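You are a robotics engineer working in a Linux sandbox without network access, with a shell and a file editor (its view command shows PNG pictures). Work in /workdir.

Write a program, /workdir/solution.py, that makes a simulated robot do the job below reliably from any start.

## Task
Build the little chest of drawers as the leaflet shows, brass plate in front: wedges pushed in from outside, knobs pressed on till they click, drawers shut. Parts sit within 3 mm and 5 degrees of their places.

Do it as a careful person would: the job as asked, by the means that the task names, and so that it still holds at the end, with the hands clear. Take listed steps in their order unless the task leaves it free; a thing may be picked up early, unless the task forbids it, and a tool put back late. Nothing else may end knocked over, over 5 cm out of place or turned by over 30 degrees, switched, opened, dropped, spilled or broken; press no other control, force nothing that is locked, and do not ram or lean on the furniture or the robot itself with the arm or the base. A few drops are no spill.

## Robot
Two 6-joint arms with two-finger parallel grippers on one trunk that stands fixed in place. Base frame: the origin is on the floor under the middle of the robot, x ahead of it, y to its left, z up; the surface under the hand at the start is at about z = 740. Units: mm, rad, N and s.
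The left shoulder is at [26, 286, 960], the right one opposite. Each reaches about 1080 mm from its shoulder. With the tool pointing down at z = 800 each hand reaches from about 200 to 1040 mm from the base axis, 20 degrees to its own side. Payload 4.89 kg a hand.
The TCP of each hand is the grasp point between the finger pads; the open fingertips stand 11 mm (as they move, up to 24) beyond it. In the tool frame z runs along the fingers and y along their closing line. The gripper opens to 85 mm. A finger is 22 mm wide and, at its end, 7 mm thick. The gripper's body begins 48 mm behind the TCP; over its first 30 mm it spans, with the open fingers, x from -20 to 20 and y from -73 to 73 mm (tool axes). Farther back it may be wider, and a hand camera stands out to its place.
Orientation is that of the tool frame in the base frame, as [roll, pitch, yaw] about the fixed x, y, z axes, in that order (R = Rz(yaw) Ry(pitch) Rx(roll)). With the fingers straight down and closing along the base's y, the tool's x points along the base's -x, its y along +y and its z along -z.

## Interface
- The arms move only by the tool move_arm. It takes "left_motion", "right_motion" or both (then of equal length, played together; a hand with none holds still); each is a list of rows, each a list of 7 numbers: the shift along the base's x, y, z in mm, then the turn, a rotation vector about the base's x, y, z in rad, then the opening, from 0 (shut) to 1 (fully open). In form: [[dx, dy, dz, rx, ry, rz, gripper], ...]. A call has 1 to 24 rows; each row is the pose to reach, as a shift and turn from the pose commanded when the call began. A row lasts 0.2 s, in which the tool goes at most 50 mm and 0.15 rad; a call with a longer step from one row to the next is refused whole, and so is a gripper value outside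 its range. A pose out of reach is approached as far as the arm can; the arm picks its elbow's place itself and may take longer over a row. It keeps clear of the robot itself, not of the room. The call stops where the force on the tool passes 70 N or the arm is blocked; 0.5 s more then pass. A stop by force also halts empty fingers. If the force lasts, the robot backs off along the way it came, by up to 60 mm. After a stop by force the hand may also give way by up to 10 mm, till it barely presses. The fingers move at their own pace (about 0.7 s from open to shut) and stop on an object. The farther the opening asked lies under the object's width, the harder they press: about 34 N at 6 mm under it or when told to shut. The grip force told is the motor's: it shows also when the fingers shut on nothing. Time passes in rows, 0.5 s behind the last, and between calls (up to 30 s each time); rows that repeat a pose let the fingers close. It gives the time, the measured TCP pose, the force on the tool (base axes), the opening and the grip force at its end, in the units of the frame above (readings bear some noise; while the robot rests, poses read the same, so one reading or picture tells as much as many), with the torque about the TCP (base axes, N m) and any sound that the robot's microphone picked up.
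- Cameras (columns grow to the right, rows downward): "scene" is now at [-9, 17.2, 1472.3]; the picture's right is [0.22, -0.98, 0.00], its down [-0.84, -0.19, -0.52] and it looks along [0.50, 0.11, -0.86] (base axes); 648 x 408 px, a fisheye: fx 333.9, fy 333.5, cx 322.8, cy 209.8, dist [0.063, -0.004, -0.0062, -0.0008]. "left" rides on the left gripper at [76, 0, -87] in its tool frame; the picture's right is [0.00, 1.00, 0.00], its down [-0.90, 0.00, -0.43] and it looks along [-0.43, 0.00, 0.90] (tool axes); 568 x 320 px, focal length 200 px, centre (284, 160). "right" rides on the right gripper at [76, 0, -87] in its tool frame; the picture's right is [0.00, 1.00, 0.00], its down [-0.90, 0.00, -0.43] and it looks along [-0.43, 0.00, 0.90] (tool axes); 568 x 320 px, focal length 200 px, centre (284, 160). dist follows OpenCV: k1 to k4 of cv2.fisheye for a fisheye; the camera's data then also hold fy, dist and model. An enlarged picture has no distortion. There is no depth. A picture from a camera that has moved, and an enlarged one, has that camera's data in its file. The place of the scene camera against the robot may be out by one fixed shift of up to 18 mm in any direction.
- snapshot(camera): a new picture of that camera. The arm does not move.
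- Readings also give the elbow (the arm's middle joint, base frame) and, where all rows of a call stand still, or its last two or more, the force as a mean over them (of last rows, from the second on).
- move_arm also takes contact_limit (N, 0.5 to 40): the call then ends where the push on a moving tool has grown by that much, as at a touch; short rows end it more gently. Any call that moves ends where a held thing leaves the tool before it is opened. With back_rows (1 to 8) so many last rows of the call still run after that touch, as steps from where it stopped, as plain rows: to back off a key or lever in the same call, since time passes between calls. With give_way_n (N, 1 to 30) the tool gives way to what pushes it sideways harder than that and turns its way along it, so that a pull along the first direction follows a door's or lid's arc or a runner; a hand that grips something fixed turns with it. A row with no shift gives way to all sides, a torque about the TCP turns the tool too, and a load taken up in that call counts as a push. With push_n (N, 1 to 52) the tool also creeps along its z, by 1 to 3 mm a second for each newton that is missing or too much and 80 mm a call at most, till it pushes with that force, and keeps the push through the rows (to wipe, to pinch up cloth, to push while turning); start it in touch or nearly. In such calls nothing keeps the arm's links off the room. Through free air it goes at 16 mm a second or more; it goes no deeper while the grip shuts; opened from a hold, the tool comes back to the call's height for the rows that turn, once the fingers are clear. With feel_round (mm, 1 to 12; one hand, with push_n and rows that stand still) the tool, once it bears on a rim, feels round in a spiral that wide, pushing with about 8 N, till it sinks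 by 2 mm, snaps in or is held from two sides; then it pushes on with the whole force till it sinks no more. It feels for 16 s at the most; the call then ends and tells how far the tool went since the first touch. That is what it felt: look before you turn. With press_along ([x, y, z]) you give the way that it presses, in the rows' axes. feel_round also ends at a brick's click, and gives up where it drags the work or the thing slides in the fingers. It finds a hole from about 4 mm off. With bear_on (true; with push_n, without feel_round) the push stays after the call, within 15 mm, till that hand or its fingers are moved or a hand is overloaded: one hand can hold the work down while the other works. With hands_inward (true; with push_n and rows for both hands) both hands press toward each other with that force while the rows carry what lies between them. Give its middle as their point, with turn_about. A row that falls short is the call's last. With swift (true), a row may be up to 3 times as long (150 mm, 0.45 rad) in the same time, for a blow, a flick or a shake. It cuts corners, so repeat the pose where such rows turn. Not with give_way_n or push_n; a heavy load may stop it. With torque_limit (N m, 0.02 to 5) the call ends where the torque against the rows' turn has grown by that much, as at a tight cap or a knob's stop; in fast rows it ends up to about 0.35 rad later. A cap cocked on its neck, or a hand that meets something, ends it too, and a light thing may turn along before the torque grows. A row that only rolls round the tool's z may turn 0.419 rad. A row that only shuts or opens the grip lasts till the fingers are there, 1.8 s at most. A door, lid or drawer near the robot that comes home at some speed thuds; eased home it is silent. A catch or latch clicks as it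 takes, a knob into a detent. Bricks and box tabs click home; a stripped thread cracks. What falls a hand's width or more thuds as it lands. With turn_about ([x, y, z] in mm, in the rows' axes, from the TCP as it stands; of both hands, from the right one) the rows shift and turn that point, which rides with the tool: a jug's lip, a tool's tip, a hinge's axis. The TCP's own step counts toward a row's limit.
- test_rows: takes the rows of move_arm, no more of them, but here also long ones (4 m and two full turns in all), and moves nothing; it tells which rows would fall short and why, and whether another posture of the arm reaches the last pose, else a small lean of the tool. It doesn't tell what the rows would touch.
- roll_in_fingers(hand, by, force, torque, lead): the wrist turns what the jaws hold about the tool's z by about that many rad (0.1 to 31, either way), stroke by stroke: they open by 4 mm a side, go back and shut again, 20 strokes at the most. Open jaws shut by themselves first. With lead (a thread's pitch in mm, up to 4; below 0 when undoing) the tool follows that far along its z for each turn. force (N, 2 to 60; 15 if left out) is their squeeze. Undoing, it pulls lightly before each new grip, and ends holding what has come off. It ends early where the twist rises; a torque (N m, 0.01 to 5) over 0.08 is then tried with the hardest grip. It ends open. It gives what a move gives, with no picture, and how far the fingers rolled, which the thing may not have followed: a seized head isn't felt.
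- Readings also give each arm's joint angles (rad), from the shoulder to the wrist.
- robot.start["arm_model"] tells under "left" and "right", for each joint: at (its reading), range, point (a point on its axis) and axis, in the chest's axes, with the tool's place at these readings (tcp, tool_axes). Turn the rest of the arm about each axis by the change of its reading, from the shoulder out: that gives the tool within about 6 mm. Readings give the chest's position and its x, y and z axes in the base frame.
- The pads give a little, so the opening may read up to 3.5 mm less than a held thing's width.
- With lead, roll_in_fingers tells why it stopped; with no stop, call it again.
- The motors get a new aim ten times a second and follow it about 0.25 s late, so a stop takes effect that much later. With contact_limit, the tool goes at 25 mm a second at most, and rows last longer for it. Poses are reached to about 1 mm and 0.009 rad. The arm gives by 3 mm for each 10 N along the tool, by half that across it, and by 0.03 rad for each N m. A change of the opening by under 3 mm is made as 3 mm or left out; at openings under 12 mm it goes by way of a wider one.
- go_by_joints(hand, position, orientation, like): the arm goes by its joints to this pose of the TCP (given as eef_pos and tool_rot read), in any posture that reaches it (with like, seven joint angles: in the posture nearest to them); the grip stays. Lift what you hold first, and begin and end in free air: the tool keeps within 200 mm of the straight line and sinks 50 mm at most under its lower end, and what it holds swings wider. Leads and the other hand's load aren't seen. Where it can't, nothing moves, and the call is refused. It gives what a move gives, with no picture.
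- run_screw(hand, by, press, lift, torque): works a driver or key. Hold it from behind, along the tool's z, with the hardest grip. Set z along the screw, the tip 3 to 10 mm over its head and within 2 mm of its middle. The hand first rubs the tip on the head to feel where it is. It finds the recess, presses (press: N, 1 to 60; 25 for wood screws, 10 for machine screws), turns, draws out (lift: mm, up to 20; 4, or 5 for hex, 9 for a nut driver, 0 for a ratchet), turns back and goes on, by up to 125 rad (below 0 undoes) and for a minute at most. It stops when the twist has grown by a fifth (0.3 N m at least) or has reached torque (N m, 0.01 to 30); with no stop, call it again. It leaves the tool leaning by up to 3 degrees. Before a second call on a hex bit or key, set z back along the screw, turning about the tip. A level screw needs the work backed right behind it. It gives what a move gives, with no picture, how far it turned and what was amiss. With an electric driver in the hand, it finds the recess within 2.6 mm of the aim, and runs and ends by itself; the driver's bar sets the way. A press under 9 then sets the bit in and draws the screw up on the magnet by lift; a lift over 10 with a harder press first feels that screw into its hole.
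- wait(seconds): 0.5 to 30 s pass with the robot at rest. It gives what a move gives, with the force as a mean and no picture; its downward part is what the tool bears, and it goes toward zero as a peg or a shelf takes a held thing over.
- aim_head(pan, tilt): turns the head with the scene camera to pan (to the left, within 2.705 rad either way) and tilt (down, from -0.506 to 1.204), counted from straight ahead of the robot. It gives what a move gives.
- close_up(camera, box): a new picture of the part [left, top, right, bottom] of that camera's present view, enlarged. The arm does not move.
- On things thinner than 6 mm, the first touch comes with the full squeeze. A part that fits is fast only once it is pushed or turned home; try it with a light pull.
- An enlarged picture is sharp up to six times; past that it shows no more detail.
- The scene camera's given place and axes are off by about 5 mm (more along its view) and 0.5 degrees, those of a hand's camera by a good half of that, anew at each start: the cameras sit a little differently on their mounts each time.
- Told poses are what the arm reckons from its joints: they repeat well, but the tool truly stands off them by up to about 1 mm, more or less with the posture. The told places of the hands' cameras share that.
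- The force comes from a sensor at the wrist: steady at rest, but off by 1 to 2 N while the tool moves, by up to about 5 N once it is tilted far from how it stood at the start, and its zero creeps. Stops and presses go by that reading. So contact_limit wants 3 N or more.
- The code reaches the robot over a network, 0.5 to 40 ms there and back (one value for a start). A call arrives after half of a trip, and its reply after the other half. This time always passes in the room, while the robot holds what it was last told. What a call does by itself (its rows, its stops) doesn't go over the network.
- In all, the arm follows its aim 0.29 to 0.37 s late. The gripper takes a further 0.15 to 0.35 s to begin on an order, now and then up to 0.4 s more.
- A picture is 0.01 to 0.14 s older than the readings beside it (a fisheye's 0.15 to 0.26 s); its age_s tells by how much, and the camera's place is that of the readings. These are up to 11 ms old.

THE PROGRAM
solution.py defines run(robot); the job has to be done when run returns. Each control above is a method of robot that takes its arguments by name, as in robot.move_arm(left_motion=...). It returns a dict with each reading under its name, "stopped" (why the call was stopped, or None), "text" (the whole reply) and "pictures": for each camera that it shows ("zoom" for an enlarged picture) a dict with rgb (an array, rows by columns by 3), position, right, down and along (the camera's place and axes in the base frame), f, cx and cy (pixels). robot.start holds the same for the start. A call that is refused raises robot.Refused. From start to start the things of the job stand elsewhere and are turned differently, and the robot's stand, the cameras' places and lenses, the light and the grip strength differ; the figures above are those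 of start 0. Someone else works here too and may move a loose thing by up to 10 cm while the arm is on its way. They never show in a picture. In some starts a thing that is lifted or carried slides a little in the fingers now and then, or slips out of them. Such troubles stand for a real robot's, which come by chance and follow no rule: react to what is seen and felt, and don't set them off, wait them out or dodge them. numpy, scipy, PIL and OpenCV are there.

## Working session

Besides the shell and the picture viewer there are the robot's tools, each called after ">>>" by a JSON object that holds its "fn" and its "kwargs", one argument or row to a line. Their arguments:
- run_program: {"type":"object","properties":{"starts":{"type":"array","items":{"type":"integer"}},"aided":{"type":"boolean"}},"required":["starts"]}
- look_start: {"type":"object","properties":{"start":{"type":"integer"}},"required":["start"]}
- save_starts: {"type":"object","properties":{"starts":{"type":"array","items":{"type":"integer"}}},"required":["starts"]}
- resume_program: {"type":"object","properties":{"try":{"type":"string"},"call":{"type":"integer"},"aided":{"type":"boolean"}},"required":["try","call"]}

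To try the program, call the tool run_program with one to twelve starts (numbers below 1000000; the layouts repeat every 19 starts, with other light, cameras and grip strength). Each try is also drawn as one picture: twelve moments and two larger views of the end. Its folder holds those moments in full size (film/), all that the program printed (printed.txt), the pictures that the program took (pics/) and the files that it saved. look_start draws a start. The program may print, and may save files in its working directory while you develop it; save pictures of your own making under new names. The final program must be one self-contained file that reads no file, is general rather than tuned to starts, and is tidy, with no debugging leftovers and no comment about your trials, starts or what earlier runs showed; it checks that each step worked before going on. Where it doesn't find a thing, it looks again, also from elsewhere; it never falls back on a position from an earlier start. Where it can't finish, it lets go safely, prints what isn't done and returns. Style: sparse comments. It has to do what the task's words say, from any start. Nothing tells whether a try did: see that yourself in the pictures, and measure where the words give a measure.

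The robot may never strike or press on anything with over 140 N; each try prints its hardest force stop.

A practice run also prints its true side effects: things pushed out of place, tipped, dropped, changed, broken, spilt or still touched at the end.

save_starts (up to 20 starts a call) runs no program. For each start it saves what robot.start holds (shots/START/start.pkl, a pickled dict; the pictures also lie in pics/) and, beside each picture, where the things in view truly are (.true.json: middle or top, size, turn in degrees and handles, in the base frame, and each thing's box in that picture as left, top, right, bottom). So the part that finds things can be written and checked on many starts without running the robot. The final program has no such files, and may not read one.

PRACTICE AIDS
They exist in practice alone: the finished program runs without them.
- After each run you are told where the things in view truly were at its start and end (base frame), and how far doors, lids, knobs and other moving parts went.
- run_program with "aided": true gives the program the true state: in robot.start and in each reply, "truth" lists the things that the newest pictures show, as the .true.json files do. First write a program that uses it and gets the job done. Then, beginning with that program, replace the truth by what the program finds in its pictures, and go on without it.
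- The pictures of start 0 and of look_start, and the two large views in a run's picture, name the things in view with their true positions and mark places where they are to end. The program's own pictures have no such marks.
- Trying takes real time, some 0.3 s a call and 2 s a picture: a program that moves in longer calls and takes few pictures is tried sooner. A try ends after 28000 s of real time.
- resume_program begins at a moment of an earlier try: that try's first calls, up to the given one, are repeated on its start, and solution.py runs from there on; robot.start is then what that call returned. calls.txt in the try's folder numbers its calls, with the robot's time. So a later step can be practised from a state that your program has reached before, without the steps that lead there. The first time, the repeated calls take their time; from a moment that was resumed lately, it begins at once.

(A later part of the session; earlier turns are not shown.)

```bash
cd /workdir && cat src/e_find.py
```

```text
# ---------------------------------------------------------------- finding

# Per colour: middle and spread of log(red/green), log(blue/green) against the table's, and the range of brightness.
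TINTS = {'green': ((0.0, 0.0), (0.08, 0.12), (-1.2, 0.6)), 'dark': ((0.49, -0.08), (0.1, 0.12), (-1.5, -0.05)),
         'red': ((0.7, -0.26), (0.1, 0.14), (-1.4, 0.5)), 'pale': ((0.28, -0.05), (0.09, 0.12), (-0.6, 1.2)),
         'blond': ((0.35, -0.16), (0.08, 0.1), (-0.7, 0.8)), 'white': ((0.24, 0.06), (0.12, 0.14), (-0.3, 1.5)),
         'black': ((0.3, 0.0), (0.3, 0.3), (-9.0, -1.0))}
WOOD = ('dark', 'red', 'pale', 'blond')


def tint_of(rgb):
    red, green, blue = np.log(cv2.GaussianBlur(rgb.astype(np.float32), (0, 0), 1.0) + 6).transpose(2, 0, 1)
    return np.dstack([red - green, blue - green, green])


def table_tint(rgb):
    tints = tint_of(rgb)[::3, ::3].reshape(-1, 3)
    tints = tints[(tints[:, 1] < 0.1) & (tints[:, 2] > 3)]
    return np.median(tints[tints[:, 0] < np.percentile(tints[:, 0], 3) + 0.08], axis=0)


class Colours(dict):
    """For each colour, how well each pixel of a view has it."""

    def __init__(self, view, reference):
        super().__init__()
        self.tints = tint_of(view.rgb) - reference.astype(np.float32)

    def __missing__(self, name):
        if isinstance(name, tuple):
            self[name] = np.max([self[one] for one in name], axis=0)
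        else:
            middle, spread, (least, most) = TINTS[name]
            off = (((self.tints[..., :2] - np.float32(middle)) / np.float32(spread)) ** 2).sum(2)
            self[name] = 1 / (1 + (off / 2.5) ** 2) * ((self.tints[..., 2] > least) & (self.tints[..., 2] < most))
        return self[name]


def outline(view, shape, pose, size, origin=(0, 0), scale=1.0):
    mask = np.zeros(size, np.uint8)
    for solid in shape.solids:
        corners = ((view.project(place(pose, solid)) - origin) * scale - 0.5).clip(-5000, 5000)
        cv2.fillConvexPoly(mask, cv2.convexHull(np.rint(corners * 16).astype(np.int32)), 1, shift=4)
    return mask


def patches(view, mask, shape, rests, period):
    """Poses at which the shape's outline fits a patch of the mask, with their scores, best first."""
    rows, columns = np.nonzero(mask[::3, ::3] > 0.5)
    found = []
    for rest in rests:
        height = place(rest, shape.middle)[2]
        spots = view.on_plane(np.c_[columns, rows] * 3.0, height)
        cells, counts = np.unique(np.round(spots[:, :2] / (1.2 * shape.radius)), axis=0, return_counts=True)
        for cell, count in sorted(zip(cells, counts), key=lambda pair: -pair[1])[:40]:
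            spot = np.r_[cell * 1.2 * shape.radius, height]
            scale = min(20 * view.pixel_size(spot) / shape.radius, 1.5)
            if count * (3 * scale) ** 2 < 25 or np.hypot(*spot[:2]) > 1300:
                continue
            centre = view.project(spot)
            warp = np.c_[np.eye(2) * 2 * scale, 96 - (centre - 0.5) * 2 * scale - 0.5]
            patch = cv2.resize(cv2.warpAffine(mask, warp, (192, 192)), (96, 96), interpolation=cv2.INTER_AREA)
            spectrum, best = fft.rfft2(patch), []
            for heading in range(0, period, 12):
                pose = shift(*spot[:2]) @ turn(Z, heading) @ rest
                inside = outline(view, shape, pose, (60, 60), centre - 30 / scale, scale).astype(np.float32)
                around = cv2.dilate(inside, np.ones((5, 5))) - inside
                stencil = inside / max(inside.sum(), 1) - 0.7 * around / max(around.sum(), 1)
                _, score, _, at = cv2.minMaxLoc(fft.irfft2(spectrum * fft.rfft2(stencil, (96, 96)).conj())[:37, :37])
                best.append((score, shift(*(view.on_plane(centre + (np.array(at) - 18) / scale, height) - spot)) @ pose))
            found += [one for i, one in enumerate(best) if best[i - 1][0] <= one[0] > best[(i + 1) % len(best)][0]]
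    distinct = []
    for score, pose in sorted(found, key=lambda one: -one[0])[:80]:
        gaps = (gap_between(pose, other) for _, other in distinct)
        if score > 0.3 and not any(distance < 0.3 * shape.radius and angle < 20 for distance, angle in gaps):
            distinct.append((score, pose))
    return distinct


class Table:
    """The table top as a rectangle; its frame has x along the front edge and y away from the robot."""

    def __init__(self, view):
        mask = cv2.morphologyEx((view.colours['green'] > 0.5).astype(np.uint8), cv2.MORPH_OPEN, np.ones((7, 7)))
        edges = cv2.findContours(mask, cv2.RETR_EXTERNAL, cv2.CHAIN_APPROX_SIMPLE)[0]
        edge = np.vstack([one for one in edges if cv2.contourArea(one) > 0.03 * mask.sum()])
        corners = view.on_plane(cv2.approxPolyDP(cv2.convexHull(edge), 4, True)[:, 0], TABLE)
        sides = (np.roll(corners, 1, axis=0) - corners) @ [1, 1j, 0]
        heading = np.degrees(np.angle((sides ** 4 / np.abs(sides) ** 2).sum())) / 4
        self.pose = shift(z=TABLE) @ turn(Z, wrapped(heading + 112, 90) - 112)
        local = place(inv(self.pose), corners)[:, :2]
        self.low, self.high = local.min(0), local.max(0)

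    def margin(self, points):
        """How far inside the table's edges the points lie."""
        local = place(inv(self.pose), points)[..., :2]
        return np.minimum(local - self.low, self.high - local).min(-1)

    def in_view(self, view):
        corners = place(self.pose, box(*np.c_[self.low, self.high], (0,)))
        steps = np.linspace(0, 1, 60)[:, None, None, None]
        points = (corners * steps + corners[:, None] * (1 - steps)).reshape(-1, 3)
        points = points[(points - view.eye) @ view.pose[:3, 2] > 30]
        mask = np.zeros(view.size[::-1], np.uint8)
        if len(points):
            cv2.fillConvexPoly(mask, cv2.convexHull(view.project(points).astype(np.int32)), 1)
        return mask


class Thing:
    """Its pixel tells where the head saw it; it is sure once a hand has seen it there."""

    def __init__(self, kind, pose, shape=None):
        self.kind, self.pose, self.shape = kind, pose, shape or SHAPES[kind]
        self.pixel, self.sure = None, False

    @property
    def middle(self):
        return place(self.pose, self.shape.middle)

    @property
    def spins(self):
        """Whether it looks the same however it is turned about the vertical."""
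        return self.kind == 'knob' and abs(self.pose[2, 2]) > 0.9

    def rockings(self):
        """Its pose, or both of those in which a knob may lie there, the nearer one first."""
        if self.kind != 'knob' or self.spins:
            return [self.pose]
        axis, pitch = unit(np.cross(self.pose[:3, 2], Z)), np.degrees(np.arcsin(self.pose[2, 2]))
        lowest = place(self.pose, self.shape.corners)[:, 2].min()
        level = lowest if lowest > TABLE + 10 else TABLE
        return [shift(*self.middle[:2]) @ resting(self.shape, turn(axis, angle) @ self.pose, level)
                for angle in sorted((-pitch, 13 - pitch), key=abs)]


class Scene:
    """What is known of the table and the things on it."""

    def __init__(self, table=None):
        self.table, self.things = table, []
        self.wanted = collections.Counter(['leaflet', 'plinth', 'rack', 'knob block'] + [kind for kind, _, _ in PLACES])
        self.built, self.mirages = [(SHAPES['plinth'], LEVEL)], []
        self.chest_shape = SHAPES['plinth']

    def all(self, kind):
        return [thing for thing in self.things if thing.kind == kind]

    def missing(self, kind):
        return self.wanted[kind] - len(self.all(kind))

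    def besides(self, *things):
        return [(thing.shape, thing.pose) for thing in self.things if thing not in things]

    def add(self, thing):
        self.things.append(thing)
        self.wanted[thing.kind] += 1

    def remove(self, thing):
        self.things.remove(thing)
        self.wanted[thing.kind] -= 1

    def seats(self, kind):
        return [holder.pose @ seat for holder in self.things for rider, seat in SEATS.get(holder.kind, []) if rider == kind]

    def riders(self, thing):
        """The parts that stand in the thing, if it is the rack or the block."""
        return [part for kind, seat in SEATS.get(thing.kind, []) for part in self.all(kind)
                if gap_between(part.pose, thing.pose @ seat)[0] < 10]

    def move(self, thing, pose):
        for part in self.riders(thing):
            part.pose = pose @ inv(thing.pose) @ part.pose
        thing.pose = pose

    def build_in(self, thing, slot):
        self.remove(thing)
        self.built.append((thing.shape, slot))
        self.chest_shape = self.all('plinth')[0].shape = Group(self.built)

    def in_sight(self, view, thing):
        points = place(thing.pose, thing.shape.skin[::1 + len(thing.shape.skin) // 100])
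        return view.shows(points, self.besides(thing)).mean()

    def sureness(self, view, thing, fit, others=None):
        """Edge match times the share of the thing's face that has its colour."""
        kind, shape = thing.kind, thing.shape
        points = place(fit.pose, shape.skin[::1 + len(shape.skin) // 300])
        points = points[view.shows(points, self.besides(thing) if others is None else others)]
        if len(points) < 5:
            return 0.0
        colour = ('dark', 'black') if kind == 'knob' else COLOUR[kind] if shape is SHAPES[kind] else WOOD
        own, green = (view.sample(view.colours[name], view.project(points)[None]).mean() for name in (colour, 'green'))
        return fit.match * min(1.0, own / 0.5) * min(1.0, 1.1 - green) ** 3

    def likely(self, view, thing, ground):
        """Whether the thing would lie on the table, amid the view's ground, and not where it was twice sought in vain."""
        inside = outline(view, thing.shape, thing.pose, ground.shape)
        width = int(np.clip(5 / view.pixel_size(thing.middle), 3, 15))
        outer, inner = (cv2.dilate(inside, np.ones((k * width + 1,) * 2, np.uint8)) for k in (4, 2))
        around = outer > inner
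        in_vain = sum(other.kind == thing.kind and np.linalg.norm(other.middle - thing.middle) < 15
                      and other.pose[2, :3] @ thing.pose[2, :3] > 0.99 for other in self.mirages)
        return self.table.margin(thing.middle) > 10 and ground[around].sum() > 0.55 * around.sum() and in_vain < 2

    def search(self, view, kind, shape=None, count=1, rests=None, rise=2.0, upon=None):
        """Up to so many poses of the kind, on the table or upon a thing, where nothing known explains the view."""
        shape = shape or (self.chest_shape if kind == 'plinth' else SHAPES[kind])
        mask = view.colours[COLOUR[kind] if shape is SHAPES[kind] else WOOD].copy()
        known = np.zeros(mask.shape, bool)
        for other, pose in self.besides(upon):
            known |= cv2.dilate(outline(view, other, pose, mask.shape), np.ones((3, 3))) > 0
        top = outline(view, upon.shape, upon.pose, mask.shape) if upon else np.zeros_like(known)
        mask[known | ((cv2.dilate(top, np.ones((25, 25))) if upon else self.table.in_view(view)) == 0)] = 0.3
        rests = [resting(shape, rest, upon.pose[2, 3] if upon else TABLE) for rest in rests or RESTS.get(kind, [LEVEL])]
        spots = patches(view, mask, shape, rests, PERIOD.get(kind, 360))
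        ground = known | (top > 0) | (view.colours['green'] > 0.2)
        spots = [one for one in spots if self.likely(view, Thing(kind, one[1], shape), ground)]
        slack, fits = 3 + 0.08 * shape.radius, []
        for score, pose in spots[:4 + 3 * count]:
            if score > 0.7 * spots[min(2 * count, len(spots)) - 1][0]:
                fit = Fit([view], shape, pose, leeway((slack, slack, rise), (0, 0, 10)), self.besides())
                fits.append((self.sureness(view, Thing(kind, pose, shape), fit), score, fit.pose))
        found = []
        for sureness, score, pose in sorted(fits, key=lambda one: -one[0] * one[1] ** 0.5):
            if sureness > 0.45 and all(np.linalg.norm(place(pose, shape.middle) - place(other, shape.middle))
                                       > 0.8 * shape.radius for other in found):
                found.append(pose)
        return [self.way_round(view, shape, pose) for pose in found[:count]]

    def way_round(self, view, shape, pose):
        """The pose or its half turn, whichever has more edges borne out: a side's grooves show on one face only."""
        fits = [Fit([view], shape, pose @ turn(Z, angle), leeway((2, 2, 1), (0, 0, 2)), self.besides(), search=False)
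                for angle in (0, 180)]
        return max(fits, key=lambda fit: fit.count * (fit.match - 0.4)).pose

    def find_leaflet(self, view):
        """Its foot is a straight white edge along the table, with green in front and at both ends."""
        xs, ys = (np.arange(low, high, 5.0) for low, high in zip(self.table.low, self.table.high))
        ground = place(self.table.pose, np.stack(np.broadcast_arrays(xs, ys[:, None], 0), -1))
        lead = view.sample(view.colours['white'] - view.colours['green'], view.project(ground))
        across, deep = np.meshgrid(*[np.arange(-50, 51) * 5.0] * 2)
        best = -np.inf, None
        for angle in range(-30, 31, 2):
            x, y = place(turn(Z, -angle), np.stack([across, deep, 0 * deep], -1)).transpose(2, 0, 1)[:2]
            inside = (np.abs(x) < 210) & (y > 0) & (y < 25)
            around = (np.abs(x) < 240) & (np.abs(y) < 25) & ~inside
            scores = cv2.filter2D(lead, -1, inside / inside.sum() - around / around.sum(), borderType=cv2.BORDER_CONSTANT)
            _, score, _, (column, row) = cv2.minMaxLoc(scores)
            best = max(best, (score, self.table.pose @ shift(xs[column], ys[row]) @ turn(Z, angle)), key=lambda one: one[0])
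        if best[0] > 0.9:
            fit = Fit([view], SHAPES['leaflet'], best[1], leeway((25, 8, 2), (0, 0, 2)))
            self.things.append(Thing('leaflet', fit.pose))

    def refit(self, view, thing, slack):
        """The thing's pose in the view, if it is within the slack of where it was."""
        spread = leeway((slack, slack, 1), (0, 0, 0 if thing.spins else slack))
        fit = Fit([view], thing.shape, thing.pose, spread, self.besides(thing))
        return fit.pose if self.sureness(view, thing, fit) > 0.45 else None

    def pinpoint(self, views, thing, others, slips, spread):
        """The thing's fits in those of the views that show it, round the pose that all of them bear out best."""
        def merit(k, fit):
            return self.sureness(views[k], thing, fit, others) * (fit.count >= 25)

        guesses = [thing.pose]
        for k in views:
            fits = [Fit([views[k]], thing.shape, slip @ thing.pose, spread, others) for slip in (LEVEL, *slips)]
            guesses.append(max(fits, key=functools.partial(merit, k)).pose)
        trials = [{k: Fit([views[k]], thing.shape, guess, CLOSE, others) for k in views} for guess in guesses]
        note('   fit', thing.kind, *[np.array([merit(*one) for one in fits.items()]) for fits in trials])
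        best = max(trials, key=lambda fits: sum(itertools.starmap(merit, fits.items())))
        return {k: fit for k, fit in best.items() if merit(k, fit) > 0.45}

    def touch_up(self, view, centre):
        """Takes the poses of a thing's neighbours from a close view."""
        for thing in self.things:
            if thing is not centre and thing.kind != 'leaflet' and not thing.sure and self.in_sight(view, thing) > 0.6:
                pose = self.refit(view, thing, 5)
                if pose is not None:
                    thing.pose, thing.sure = pose, True

    def review(self, view):
        """Forgets the things that the view should show and does not."""
        for thing in list(self.things):
            if thing.kind != 'leaflet' and self.in_sight(view, thing) > 0.4:
                pose = self.refit(view, thing, 7)
                if pose is None or np.any(np.array(gap_between(pose, thing.pose)) > (6, 4)):
                    self.things.remove(thing)
                if pose is not None and thing not in self.things:
                    self.things.append(Thing(thing.kind, pose, thing.shape))

    def discover(self, view, close=False):
        """Looks for all that is missing. Only a close view can tell which way up a small part lies."""
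        if self.missing('leaflet'):
            self.find_leaflet(view)
        for kind in ('plinth', 'cover', 'rack', 'knob block', 'drawer', 'shelf', *IN_RACK, 'wedge', 'knob'):
            if kind == 'rack' and self.missing(kind):
                parts = [part for part in IN_RACK if self.missing(part)]
                group = Group([(SHAPES[kind], LEVEL)] + [(SHAPES[part], IN_RACK[part]) for part in parts])
                for pose in self.search(view, kind, group):
                    self.things += [Thing(kind, pose)] + [Thing(part, pose @ IN_RACK[part]) for part in parts]
                continue
            for seat in self.seats(kind):
                vacant = all(gap_between(seat, known.pose)[0] > 10 for known in self.all(kind))
                if self.missing(kind) > 0 and vacant and self.refit(view, Thing(kind, seat), 3) is not None:
                    self.things.append(Thing(kind, seat))
            rests = RESTS.get(kind, [LEVEL])
            tops = [holder for holder in self.things if holder.kind in SEATS and SHAPES[kind].radius < holder.shape.radius]
            for some, upon in [(rests, top) for top in (None, *tops)] if close else ((rests[:1], None), (rests[1:], None)):
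                if some and self.missing(kind) > 0:
                    poses = self.search(view, kind, count=self.missing(kind), rests=some, upon=upon)
                    self.things += [Thing(kind, pose) for pose in poses]
        for chest in self.all('plinth'):
            chest.shape = self.chest_shape

    def clutter(self, view):
        """Points of the table that are neither bare nor hidden by a known thing."""
        known = view.colours['green'] > 0.3
        for shape, pose in self.besides():
            known |= outline(view, shape, pose, known.shape) > 0
        rows, columns = np.nonzero(cv2.erode(self.table.in_view(view) * ~known, np.ones((25, 25)))[::12, ::12])
        return view.on_plane(np.c_[columns, rows] * 12.0, TABLE)
```

```bash
cd /workdir && cat src/i_crew.py
```

```text
# ---------------------------------------------------------------- the crew

TROUBLES = Failed, ValueError, cv2.error


def swollen(thing, margin):
    """Corners of the thing's box, grown sideways."""
    corners = place(thing.pose, thing.shape.corners)
    return (corners[:, None] + box(both(margin), both(margin), (0,))).reshape(-1, 3)


def nudges(frame, way, size=1.1):
    """Small shifts across a way that is given in the frame's axes, the first of them none."""
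    steps = np.array([(0, 0), (0, 1), (0, -1), (1, 0), (-1, 0), (1, 1), (-1, -1), (1, -1), (-1, 1)])
    return [shift(*step) for step in size * steps @ frame[:3, :3].T[np.abs(way) < 0.5]]


class Crew:
    """Both hands and the head: getting about, looking and handling."""

    def __init__(self, robot):
        self.link = Link(robot)
        self.head = Head(self.link)
        self.hands = [Hand(self.link, name) for name in ('left', 'right')]
        self.scene = Scene()
        self.lost_at, self.streak, self.slid = None, 0, set()

    @property
    def chest(self):
        if not self.scene.all('plinth'):
            raise Failed('the plinth is not to be seen')
        return self.scene.all('plinth')[0]

    def other(self, hand):
        return self.hands[hand is self.hands[0]]

    def forget(self, thing):
        self.scene.things.remove(thing)
        self.lost_at = thing.middle
        return Failed(f'the {thing.kind} is not where it was')

    # ---- getting about

    def room(self, hand, *without):
        return Room(hand, self.scene.table, self.scene.besides(*without), self.other(hand).balls())

    def room_beside(self, hand, passing):
        """The room that is left for the hand while the other one passes through the poses."""
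        other = self.other(hand)
        busy = np.vstack([Posture(other.shoulder, pose).balls(other.width + 10) for pose in passing + [other.pose]])
        held = [(other.thing.shape, other.pose @ other.grip)] if other.thing else []
        return Room(hand, self.scene.table, self.scene.besides() + held, busy)

    def travel(self, hand, pose, opening=None):
        """Takes the hand to the pose; the fingers close before they set out, or open once they are there."""
        if opening is not None and opening < hand.opening:
            hand.set_fingers(opening)
        hand.follow(self.room(hand).path(hand.aim, pose, hand.body, hand.load) + [pose])
        if opening is not None and opening > hand.opening:
            hand.set_fingers(opening)

    def park(self, hand):
        if gap_between(hand.pose, hand.berth)[0] > 10:
            self.travel(hand, hand.berth)

    def make_way(self, hand):
        try:
            self.park(self.other(hand))
        except Failed:
            self.park(hand)
            self.park(self.other(hand))

    def park_both(self):
        self.make_way(self.hands[0])
        self.park(self.hands[0])

    # ---- looking

    def overview(self):
        """Brings what is known up to date from the head's camera; returns the things found anew."""
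        self.park_both()
        head, scene, known = self.head, self.scene, list(self.scene.things)
        view = head.look()
        if scene.table is None:
            rough = Scene(Table(view))
            rough.find_leaflet(view)
            for pose in rough.search(view, 'plinth', rise=15):
                fit = Fit([view], SHAPES['plinth'], pose, leeway((30, 30, 30), (0, 0, 2)), search=False)
                head.rise = TABLE + 18 - fit.pose[2, 3]
            scene.table = Table(head.amend(head.error))
        scene.review(view)
        scene.discover(view)
        for thing in scene.things:
            if thing not in known:
                thing.pixel = view.project(thing.middle)
        for thing in known:
            if thing not in scene.things:
                head.anchors.pop(thing, None)
                self.lost_at = thing.middle
        show('overview', view, scene.besides())
        note('missing', {k: scene.missing(k) for k in scene.wanted if scene.missing(k)}, 'gone', [t.kind for t in known if t not in scene.things])
        head.learn(scene.things)
        return [thing for thing in scene.things if thing not in known]

    def viewpoint(self, hand, point, heading, tilt, distance):
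        """A free tool pose near the one wished for from which the camera sees the point."""
        room = self.room(hand)
        for farther, lean, aside in itertools.product((0, 50), (tilt, tilt - 15, tilt + 15), (0, 20, -20, 45, -45)):
            tool = pointing(heading + aside, lean)
            sight = place(tool @ turn(Y, -17), Z)
            tool = shift(*(point - (distance + farther) * sight - place(tool, hand.mount[:3, 3]))) @ tool
            if room.gap(tool, hand.body) > 15 and Posture(hand.shoulder, tool).strain() < 2:
                return tool
        return None

    def visit(self, point, tilt, distance, heading=None):
        """Takes an empty hand to look at the point; returns that hand, or None."""
        for hand in sorted(self.hands, key=lambda hand: np.linalg.norm(point - hand.shoulder)):
            if not hand.thing:
                self.make_way(hand)
                towards = heading_of(point - hand.shoulder) if heading is None else heading
                tool = self.viewpoint(hand, point, towards, tilt, distance)
                if tool is not None:
                    with contextlib.suppress(Failed):
                        self.travel(hand, tool)
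                        return hand
        return None

    def confirm(self, thing):
        """Keeps a thing that the head has found only if a hand sees it too."""
        hand = self.visit(thing.middle, 5, 240 + thing.shape.radius)
        if hand is None:
            self.scene.things.remove(thing)
        else:
            with contextlib.suppress(Failed):
                self.inspect(hand, thing)

    def hunt(self):
        """Looks with the hands' cameras for what is missing, first round where something was lost."""
        scene, spots = self.scene, box(np.arange(300, 1000, 170), np.arange(-510, 600, 170), (TABLE,))
        hints = [self.lost_at, *(block.middle for block in scene.all('knob block') if scene.missing('knob')), (600, 0)]
        centre = next(np.r_[hint[:2], TABLE] for hint in hints if hint is not None)
        spots = sorted(spots[scene.table.margin(spots) > -30], key=lambda spot: np.linalg.norm(spot - centre))
        first = [(centre, heading + 25 * self.streak) for heading in (-25, -115, 65)]
        for spot, heading in first + [(spot, None) for spot in spots]:
            if not any(scene.missing(kind) > 0 for kind in COLOUR if kind != 'leaflet'):
                return
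            hand = self.visit(spot, 5, 300, heading)
            if hand:
                view = hand.look(spot + box(both(115), both(115), (0,)))
                scene.discover(view, close=True)
                show('hunt', view, scene.besides())

    def calibrate(self, hand):
        """Finds how the hand's camera sits on its mount, from several views of the plinth."""
        self.make_way(hand)
        chest, sightings = self.chest, []
        for aside, tilt, distance in ((0, 5, 290), (-95, 15, 230), (0, 30, 220), (95, 15, 230)):
            tool = self.viewpoint(hand, chest.middle, heading_of(chest.middle - hand.shoulder) + aside, tilt, distance)
            if tool is None:
                continue
            self.travel(hand, tool)
            slack = 10 if self.head.anchors else 28
            view = hand.look(swollen(chest, slack + 5))
            fit = Fit([view], chest.shape, chest.pose, leeway((slack, slack, 10), (1, 1, 3)), self.scene.besides(chest))
            show('calibrate', view, [(chest.shape, fit.pose)])
            if self.scene.sureness(view, chest, fit) < 0.5:
                raise self.forget(chest)
            if not chest.sure:
                chest.pose, chest.sure = shift(*(fit.pose - chest.pose)[:2, 3]) @ chest.pose, True
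                self.head.learn(self.scene.things)
            sightings.append((view, fit))
        if len(sightings) < 2:
            raise Failed(f'the {hand.name} hand cannot get a view of the plinth')
        lens, pose, discord = calibrated(sightings, [2.5, 2.5, 5, 0.005, 0.005, 0.005], TABLE + 18)
        note('lens', hand.name, len(sightings), step_between(LEVEL, lens) * [1, 1, 1, 57, 57, 57], pose[:3, 3], discord)
        if discord > 8:
            raise self.forget(chest)
        hand.lens, chest.pose = lens, pose
        self.head.learn(self.scene.things)
        self.scene.table = Table(self.head.view)

    def inspect(self, hand, thing):
        """Takes the poses of the thing and its neighbours from the hand's camera."""
        slack = 7 if self.head.anchors or thing.sure else 26
        view = hand.look(swollen(thing, slack + 23))
        spread = leeway((slack, slack, 1.5), (0.3, 0.3, 0 if thing.spins else 8))
        fits = [Fit([view], thing.shape, pose, spread, self.scene.besides(thing)) for pose in thing.rockings()]
        merits = [self.scene.sureness(view, thing, fit) * (1 - 0.1 * k) for k, fit in enumerate(fits)]
        fit = fits[np.argmax(merits)]
        note('  inspect', thing.kind, np.array(merits), fit.count, step_between(thing.pose, fit.pose) * [1, 1, 1, 57, 57, 57])
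        if max(merits) < 0.4:
            trouble = self.forget(thing)
            self.scene.mirages += [] if thing.sure else [thing]
            if thing.shape.radius < 30:
                self.scene.discover(view, close=True)
            show('lost ' + thing.kind, view, self.scene.besides() + [(thing.shape, thing.pose)])
            raise trouble
        self.scene.move(thing, fit.pose)
        thing.sure = True
        self.head.learn(self.scene.things)
        self.scene.touch_up(view, thing)
        show('inspect ' + thing.kind, view, self.scene.besides())

    def watch(self, hand, passing, thing, rank=0):
        """Takes the hand to where its camera best adds to what the other one sees of a part."""
        worker, room, chest = self.other(hand), self.room_beside(hand, passing), self.chest
        shape, pose = thing.shape, worker.pose @ worker.grip if worker.thing else thing.pose
        point, options = place(pose, shape.middle) - 0.3 * shape.radius * Z, []
        own = edge_slopes(worker.imagined(worker.pose), shape, pose, self.scene.besides(thing))
        if thing.kind == 'knob':
            own = np.vstack([own, np.r_[0, 0, 0, 100 * pose[:3, 2]]])  # its spin is of no account
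        leans = (10, 10), (30, 5), (45, 0)
        for heading, (tilt, above), distance in itertools.product(range(0, 360, 20), leans, (230, 310)):
            tool = pointing(heading, tilt)
            sight = place(tool @ turn(Y, -25 - above), Z)
            tool = shift(*(point - distance * sight - place(tool, hand.mount[:3, 3]))) @ tool
            strain = Posture(hand.shoulder, tool).strain()
            if strain < 2.5 and room.gap(tool, gripper(SPAN, SPAN)) > 18:
                view = hand.imagined(tool, SPAN)
                view.blockers.append((worker.body, worker.pose, 0.0))
                part = edge_slopes(view, shape, pose, self.scene.besides(thing))
                base = edge_slopes(view, SHAPES['plinth'], chest.pose, self.scene.besides(chest, thing) + [(shape, pose)])
                if len(part) >= 35:
                    doubt = np.log([doubt_left(np.vstack([own, part])), doubt_left(base)]) @ (0.5, 0.25)
                    options.append((doubt + 0.15 * strain, tool))
        note('  watch', len(options), np.array(sorted(option[0] for option in options)[:3]))
        tools = [tool for _, tool in sorted(options, key=lambda option: option[0])[:7]]
        for tool in np.roll(tools, -rank, axis=0):
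            with contextlib.suppress(Failed):
                return self.travel(hand, tool, SPAN)
        self.park(hand)

    def sees_chest(self, hand):
        """Whether the hand's camera sees enough of the chest past the part that it holds."""
        chest, part = self.chest, (hand.thing.shape, hand.pose @ hand.grip)
        return len(edge_slopes(hand.imagined(hand.pose), chest.shape, chest.pose, [part])) > 150

    def measure(self, hand, thing, slot, shifts, turns, frame, slips=((), ())):
        """Takes the poses of a part and of the chest from the hands' pictures; tells whether the other hand saw the part.

        Either of the two may have made one of its slips."""
        chest, views = self.chest, {}
        near, around = place(chest.pose @ slot, thing.shape.corners), place(chest.pose, chest.shape.points)
        points = np.vstack([place(thing.pose, thing.shape.corners), near, around[cdist(around, near).min(1) < 45]])
        for k, eye in enumerate((hand, self.other(hand))):
            view = eye.imagined(eye.pose)
            in_sight = view.shows(points).mean() > 0.6 and np.linalg.norm(view.eye - thing.middle) < 400
            if k == 0 or in_sight and eye.way_out is None:
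                views[k] = eye.look(points)
                views[k].blockers.append((self.other(eye).body, self.other(eye).pose, 0.0))
        pair, rest, fits = (thing, chest), self.scene.besides(thing, chest), {}
        guesses, lever = [thing.pose, chest.pose], (thing.pose - frame)[:3, 3]
        wide = leeway(np.maximum(shifts, 3), np.maximum(turns, 1), frame, lever), leeway((14, 14, 3), (0.5, 0.5, 4))
        for i in (1, 0):
            found = self.scene.pinpoint(views, pair[i], rest + [(pair[1 - i].shape, pair[1 - i].pose)], slips[i], wide[i])
            if not found:
                for k in views: show(f'lost {pair[i].kind} {k}', views[k], [(one.shape, one.pose) for one in pair])
                raise Failed(f'the {pair[i].kind} is not to be seen')
            for k, fit in found.items():
                fits[k, i], pair[i].pose = fit, fit.pose
        spreads = [leeway(shifts, turns, frame, lever), leeway((14, 14, 1), (0.2, 0.2, 4))]
        poses = reconciled(views, fits, guesses, spreads)
        for k, i in fits:
            others = rest + [(pair[1 - i].shape, poses[k, 1 - i])]
            fits[k, i] = Fit([views[k]], pair[i].shape, poses[k, i], CLOSE, others, search=False)
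        poses = reconciled(views, fits, guesses, spreads)
        thing.pose, chest.pose, chest.pixel, chest.sure = poses[0, 0], poses[0, 1], None, True
        note('  measure', (step_between(guesses[0], thing.pose) * [1, 1, 1, 57, 57, 57]).round(1), step_between(guesses[1], chest.pose)[:3].round(1), step_between(poses[0, 0], poses[1, 0])[:3].round(1))
        for k in views: show(f'{thing.kind} {k}', views[k], [(pair[i].shape, poses[k, i]) for i in (0, 1)])
        return (1, 0) in fits

    def examine(self, hand, slot, shoves=()):
        """Measures how the fingers hold their part, which takes the other hand's view; tells whether that showed it."""
        self.link.rest()
        thing, pinch, slack = hand.thing, hand.pose @ shift(z=16), 9 + 4 * min(self.streak, 2)
        slips = [shift(z=-12)] + [pinch @ turn(Y, angle) @ inv(pinch) for angle in (*both(14), *both(28))]
        for starts in ((slips, shoves), ((), ()), ((), ())):
            before = thing.pose = hand.pose @ hand.grip
            seen = self.measure(hand, thing, slot, (slack, 1, slack), (0.8, 8, 0.8), pinch, starts)
            if not seen:
                thing.pose = before
            hand.grip = inv(hand.pose) @ thing.pose
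            if np.all(np.array(gap_between(before, thing.pose)) < 4):
                break
        return seen

    # ---- handling

    def grasp(self, plan):
        hand, thing, hold = plan.hand, plan.thing, plan.hold
        note('take', thing.kind, hand.name, plan.cost, thing.pose[:3, 3])
        self.make_way(hand)
        hand.mishaps[thing.kind] += 1
        self.travel(hand, backed(thing.pose @ plan.alike @ plan.grip, HOVER), hold.opening)
        hand.mishaps[thing.kind] -= 1
        self.inspect(hand, thing)
        tool = thing.pose @ plan.alike @ plan.grip
        if self.room(hand).body_gap(hold.body, tool) < 0.3:
            raise Failed(f'the fingers have no room at the {thing.kind}')
        hand.hold, hand.way_out, thing.pixel = hold, backed(tool, HOVER), None
        hand.settle(backed(tool, 22), 0.6)
        hand.glide(hand.corrected(tool), pace=5, contact_limit=6)
        note('  at grasp', step_between(tool, hand.pose)[:3], hand.reading('ft_force'))
        if gap_between(hand.pose, tool)[0] > 2.5:
            hand.mishaps[thing.kind] += 1
            raise self.forget(thing)
        # Shutting on nothing would drive the fingertips into the table.
        hand.set_fingers(max(hold.width - 7, 0))
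        note('  width', hand.width, hand.reading('ft_force'))
        if not hand.holds() or not -4.5 < hand.width - hold.width < 3.5:
            hand.set_fingers(hold.opening)
            hand.mishaps[thing.kind] += 1
            raise self.forget(thing)
        hand.grip = shift(*place(inv(hand.pose), tool[:3, 3]) * (1, 0, 1)) @ inv(plan.grip)
        hand.thing, hand.source, hand.way_out, hand.opening = thing, thing.pose @ plan.alike, None, 0
        self.scene.remove(thing)

    def take(self, plan):
        self.grasp(plan)
        plan.hand.glide(raised(plan.hand.aim, 30), pace=10)

    def let_go(self, hand):
        thing, thing.pose = hand.thing, hand.pose @ hand.grip
        hand.thing, hand.way_out = None, backed(hand.aim, HOVER)
        self.scene.add(thing)
        hand.set_fingers(hand.hold.opening)
        hand.withdraw()

    def set_down(self, hand, pose):
        thing, tool = hand.thing, pose @ inv(hand.grip)
        self.make_way(hand)
        self.travel(hand, raised(tool, 25))
        hand.way_out = hand.aim
        in_seat = any(gap_between(seat, pose)[0] < 10 for seat in self.scene.seats(thing.kind))
        hand.feel_in(raised(tool, 25), raised(tool, -2), 6, nudges(pose, Z) if in_seat else [LEVEL], 6.5)
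        note('  down', (hand.pose @ hand.grip)[2, 3] - pose[2, 3], hand.reading('ft_force'))
        self.let_go(hand)
        thing.pose = pose
        self.inspect(hand, thing)

    def bring(self, plan, pose):
        """Carries a thing to the pose; the rack or the block is slid there, once at most, with what stands in it."""
        hand, thing = plan.hand, plan.thing
        if thing.kind not in SEATS:
            self.take(plan)
            return self.set_down(hand, pose)
        riders = {part: inv(thing.pose) @ part.pose for part in self.scene.riders(thing)}
        self.grasp(plan)
        self.slid.add(thing.kind)
        try:
            hand.follow(straight(hand.aim, pose @ inv(hand.grip), 4, 2), contact_limit=15)
            note('  dragged', step_between(pose, hand.pose @ hand.grip) * [1, 1, 1, 57, 57, 57], hand.reading('ft_force'))
        finally:
            self.let_go(hand)
            for part, seat in riders.items():
                part.pose, part.pixel = thing.pose @ seat, None
        self.inspect(hand, thing)

    def carry(self, thing, poses):
        plan = grasp_plan(self.scene, self.hands, [thing], poses)
        if plan is None:
            raise Failed(f'there is no way to move the {thing.kind}')
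        self.bring(plan, poses[plan.goal])

    def free_spots(self, thing, site):
        """A few spots on the table with room round them, clear of the chest's site and within reach of both hands."""
        spots = box(np.arange(330, 800, 15), np.arange(-400, 400, 15), (TABLE,))
        spots = spots[self.scene.table.margin(spots) > thing.shape.radius + 20]
        taken = self.scene.besides(thing) + [(SHAPES['cover'], site @ shift(y=y)) for y in (0, -110)]
        points = np.vstack([place(pose, shape.cloud[::8]) for shape, pose in taken] + [self.scene.clutter(self.head.view)])
        room = cdist(spots[:, :2], points[:, :2]).min(1) - thing.shape.radius
        reach = np.max([np.linalg.norm((spots - hand.shoulder)[:, :2], axis=1) for hand in self.hands], axis=0)
        cost = 4 * np.exp(-room / 30) + np.exp((reach - 860) / 50) + 0.002 * np.linalg.norm(spots - thing.middle, axis=1)
        chosen = []
        for i in np.argsort(cost):
            if room[i] > 8 and len(chosen) < 2 and all(np.linalg.norm(spots[i] - spot) > 90 for spot in chosen):
                chosen.append(spots[i])
        if not chosen:
            raise Failed(f'there is no room for the {thing.kind}')
        return chosen

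    def laid_out(self, thing, rest, level=TABLE):
        """Poses of the thing, turned so, at free spots and with all headings."""
        return [shift(*spot[:2]) @ turn(Z, heading) @ resting(thing.shape, rest, level)
                for spot in self.free_spots(thing, self.chest.pose) for heading in range(0, 360, 30)]

    def other_poses(self, thing):
        """Lists of poses to which the thing might be brought, the easiest list first."""
        middle = shift(*thing.middle[:2])
        if thing.kind not in SEATS:
            return [self.laid_out(thing, rest) for rest in [thing.pose] + RESTS.get(thing.kind, [])[:3]]
        room = Room(None, None, self.scene.besides(thing, *self.scene.riders(thing)))
        steps = [np.zeros(3)] + [place(turn(Z, heading), 34 * X) for heading in range(0, 360, 45)]
        poses = [shift(*step) @ middle @ turn(Z, angle) @ inv(middle) @ thing.pose
                 for step in steps for angle in (0, -12, 12, -22, 22)]
        poses = [pose for pose in poses[1:] if self.scene.table.margin(place(pose, thing.shape.corners)).min() > 5
                 and all(room.body_gap(thing.shape, raised(one, 6), 6) > 4 for one in straight(thing.pose, pose, 12))]
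        return [poses] if poses and thing.kind not in self.slid else []

    def rearrange(self, mover, cost_of, limit):
        """Brings the mover to where the cost is lowest, if that and the move stay under the limit; tells whether it did."""
        home = mover.pose
        if grasp_plan(self.scene, self.hands, [mover], [home]) is None:
            return False
        for poses in self.other_poses(mover):
            costs = []
            for pose in poses:
                self.scene.move(mover, pose)
                costs.append(cost_of())
            self.scene.move(mover, home)
            plan = grasp_plan(self.scene, self.hands, [mover], poses, goal_costs=costs)
            note('  rearrange', mover.kind, limit, min(costs), plan and plan.cost)
            if plan and plan.cost < limit:
                self.bring(plan, poses[plan.goal])
                return True
            if plan:
                break
        return False

    def ease(self, thing, judge, limit):
        """Moves the thing, the rack that it stands in, or the block that crowds it, for a plan cheaper than the limit."""
        def cost_of_plan():
            plan = judge([thing])
            return plan.cost if plan else np.inf

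        def crowding():
            return 8 * np.exp(block.shape.depth(place(inv(block.pose) @ thing.pose, thing.shape.cloud)).max() / 15)

        if thing.spins and thing.pose[2, 2] < 0:
            # No grip turns a knob from its head onto its side, so it is set down at a slant and tips over.
            self.carry(thing, self.laid_out(thing, turn(X, 115), TABLE + 5))
            return True
        for holder in self.scene.things:
            if thing in self.scene.riders(holder):
                return self.rearrange(holder, cost_of_plan, limit)
        for block in self.scene.all('knob block'):
            if crowding() > 4 and self.rearrange(block, crowding, limit):
                return True
        return self.rearrange(thing, cost_of_plan, limit)

    def eased_plan(self, things, judge):
        """The judge's plan for one of the things, after up to two moves that make it easier."""
        for moves in range(3):
            plan = judge(things)
            limit = plan.cost - 1 if plan else np.inf
            if limit < 4.5 or moves == 2 or not any(self.ease(thing, judge, limit) for thing in things):
                return plan

    def steady(self, hand, passing):
        """Holds the chest down by its handle, clear of the other hand's poses; tells whether there was room for that."""
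        top, room, options = self.chest.pose @ shift(z=HEIGHT + 34), self.room_beside(hand, passing), []
        for heading, tilt, spin in itertools.product(range(0, 360, 30), (0, 20, 35, 48), range(0, 360, 90)):
            tool = pointing(heading, tilt) @ turn(Z, spin)
            tips = place(tool, box(both(11), both(7), (fingertip(0),)))
            tool = shift(*top[:3, 3] - tips[tips[:, 2] < tips[:, 2].min() + 0.1].mean(0)) @ tool
            posture = Posture(hand.shoulder, tool)
            if posture.possible:
                crowding = 8 * np.exp(-ball_gap(posture.balls(0), room.other_arm) / 25)
                options.append((posture.strain() + (tilt / 30) ** 2 + crowding, tool))
        options.sort(key=lambda option: option[0])
        free = (tool for _, tool in options if room.gap(raised(tool, 8), gripper(0, 0)) > 6)
        for tool in itertools.islice(free, 6):
            try:
                self.travel(hand, raised(tool, 18), 0)
            except Failed:
                continue
            hand.way_out = raised(tool, 30)
            hand.glide(raised(tool, -8), pace=4, contact_limit=6)
            if hand.pose[2, 3] < tool[2, 3] - 6:
                raise Failed('the fingers did not meet the handle')
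            hand.follow([hand.aim] * 12, push_n=32, press_along=[0.0, 0.0, -1.0], bear_on=True)
            note('  steady', step_between(tool, hand.pose)[:3], hand.reading('ft_force'), Posture(hand.shoulder, tool).tilt)
            return True
        note('  NO STEADY')
        return False
```

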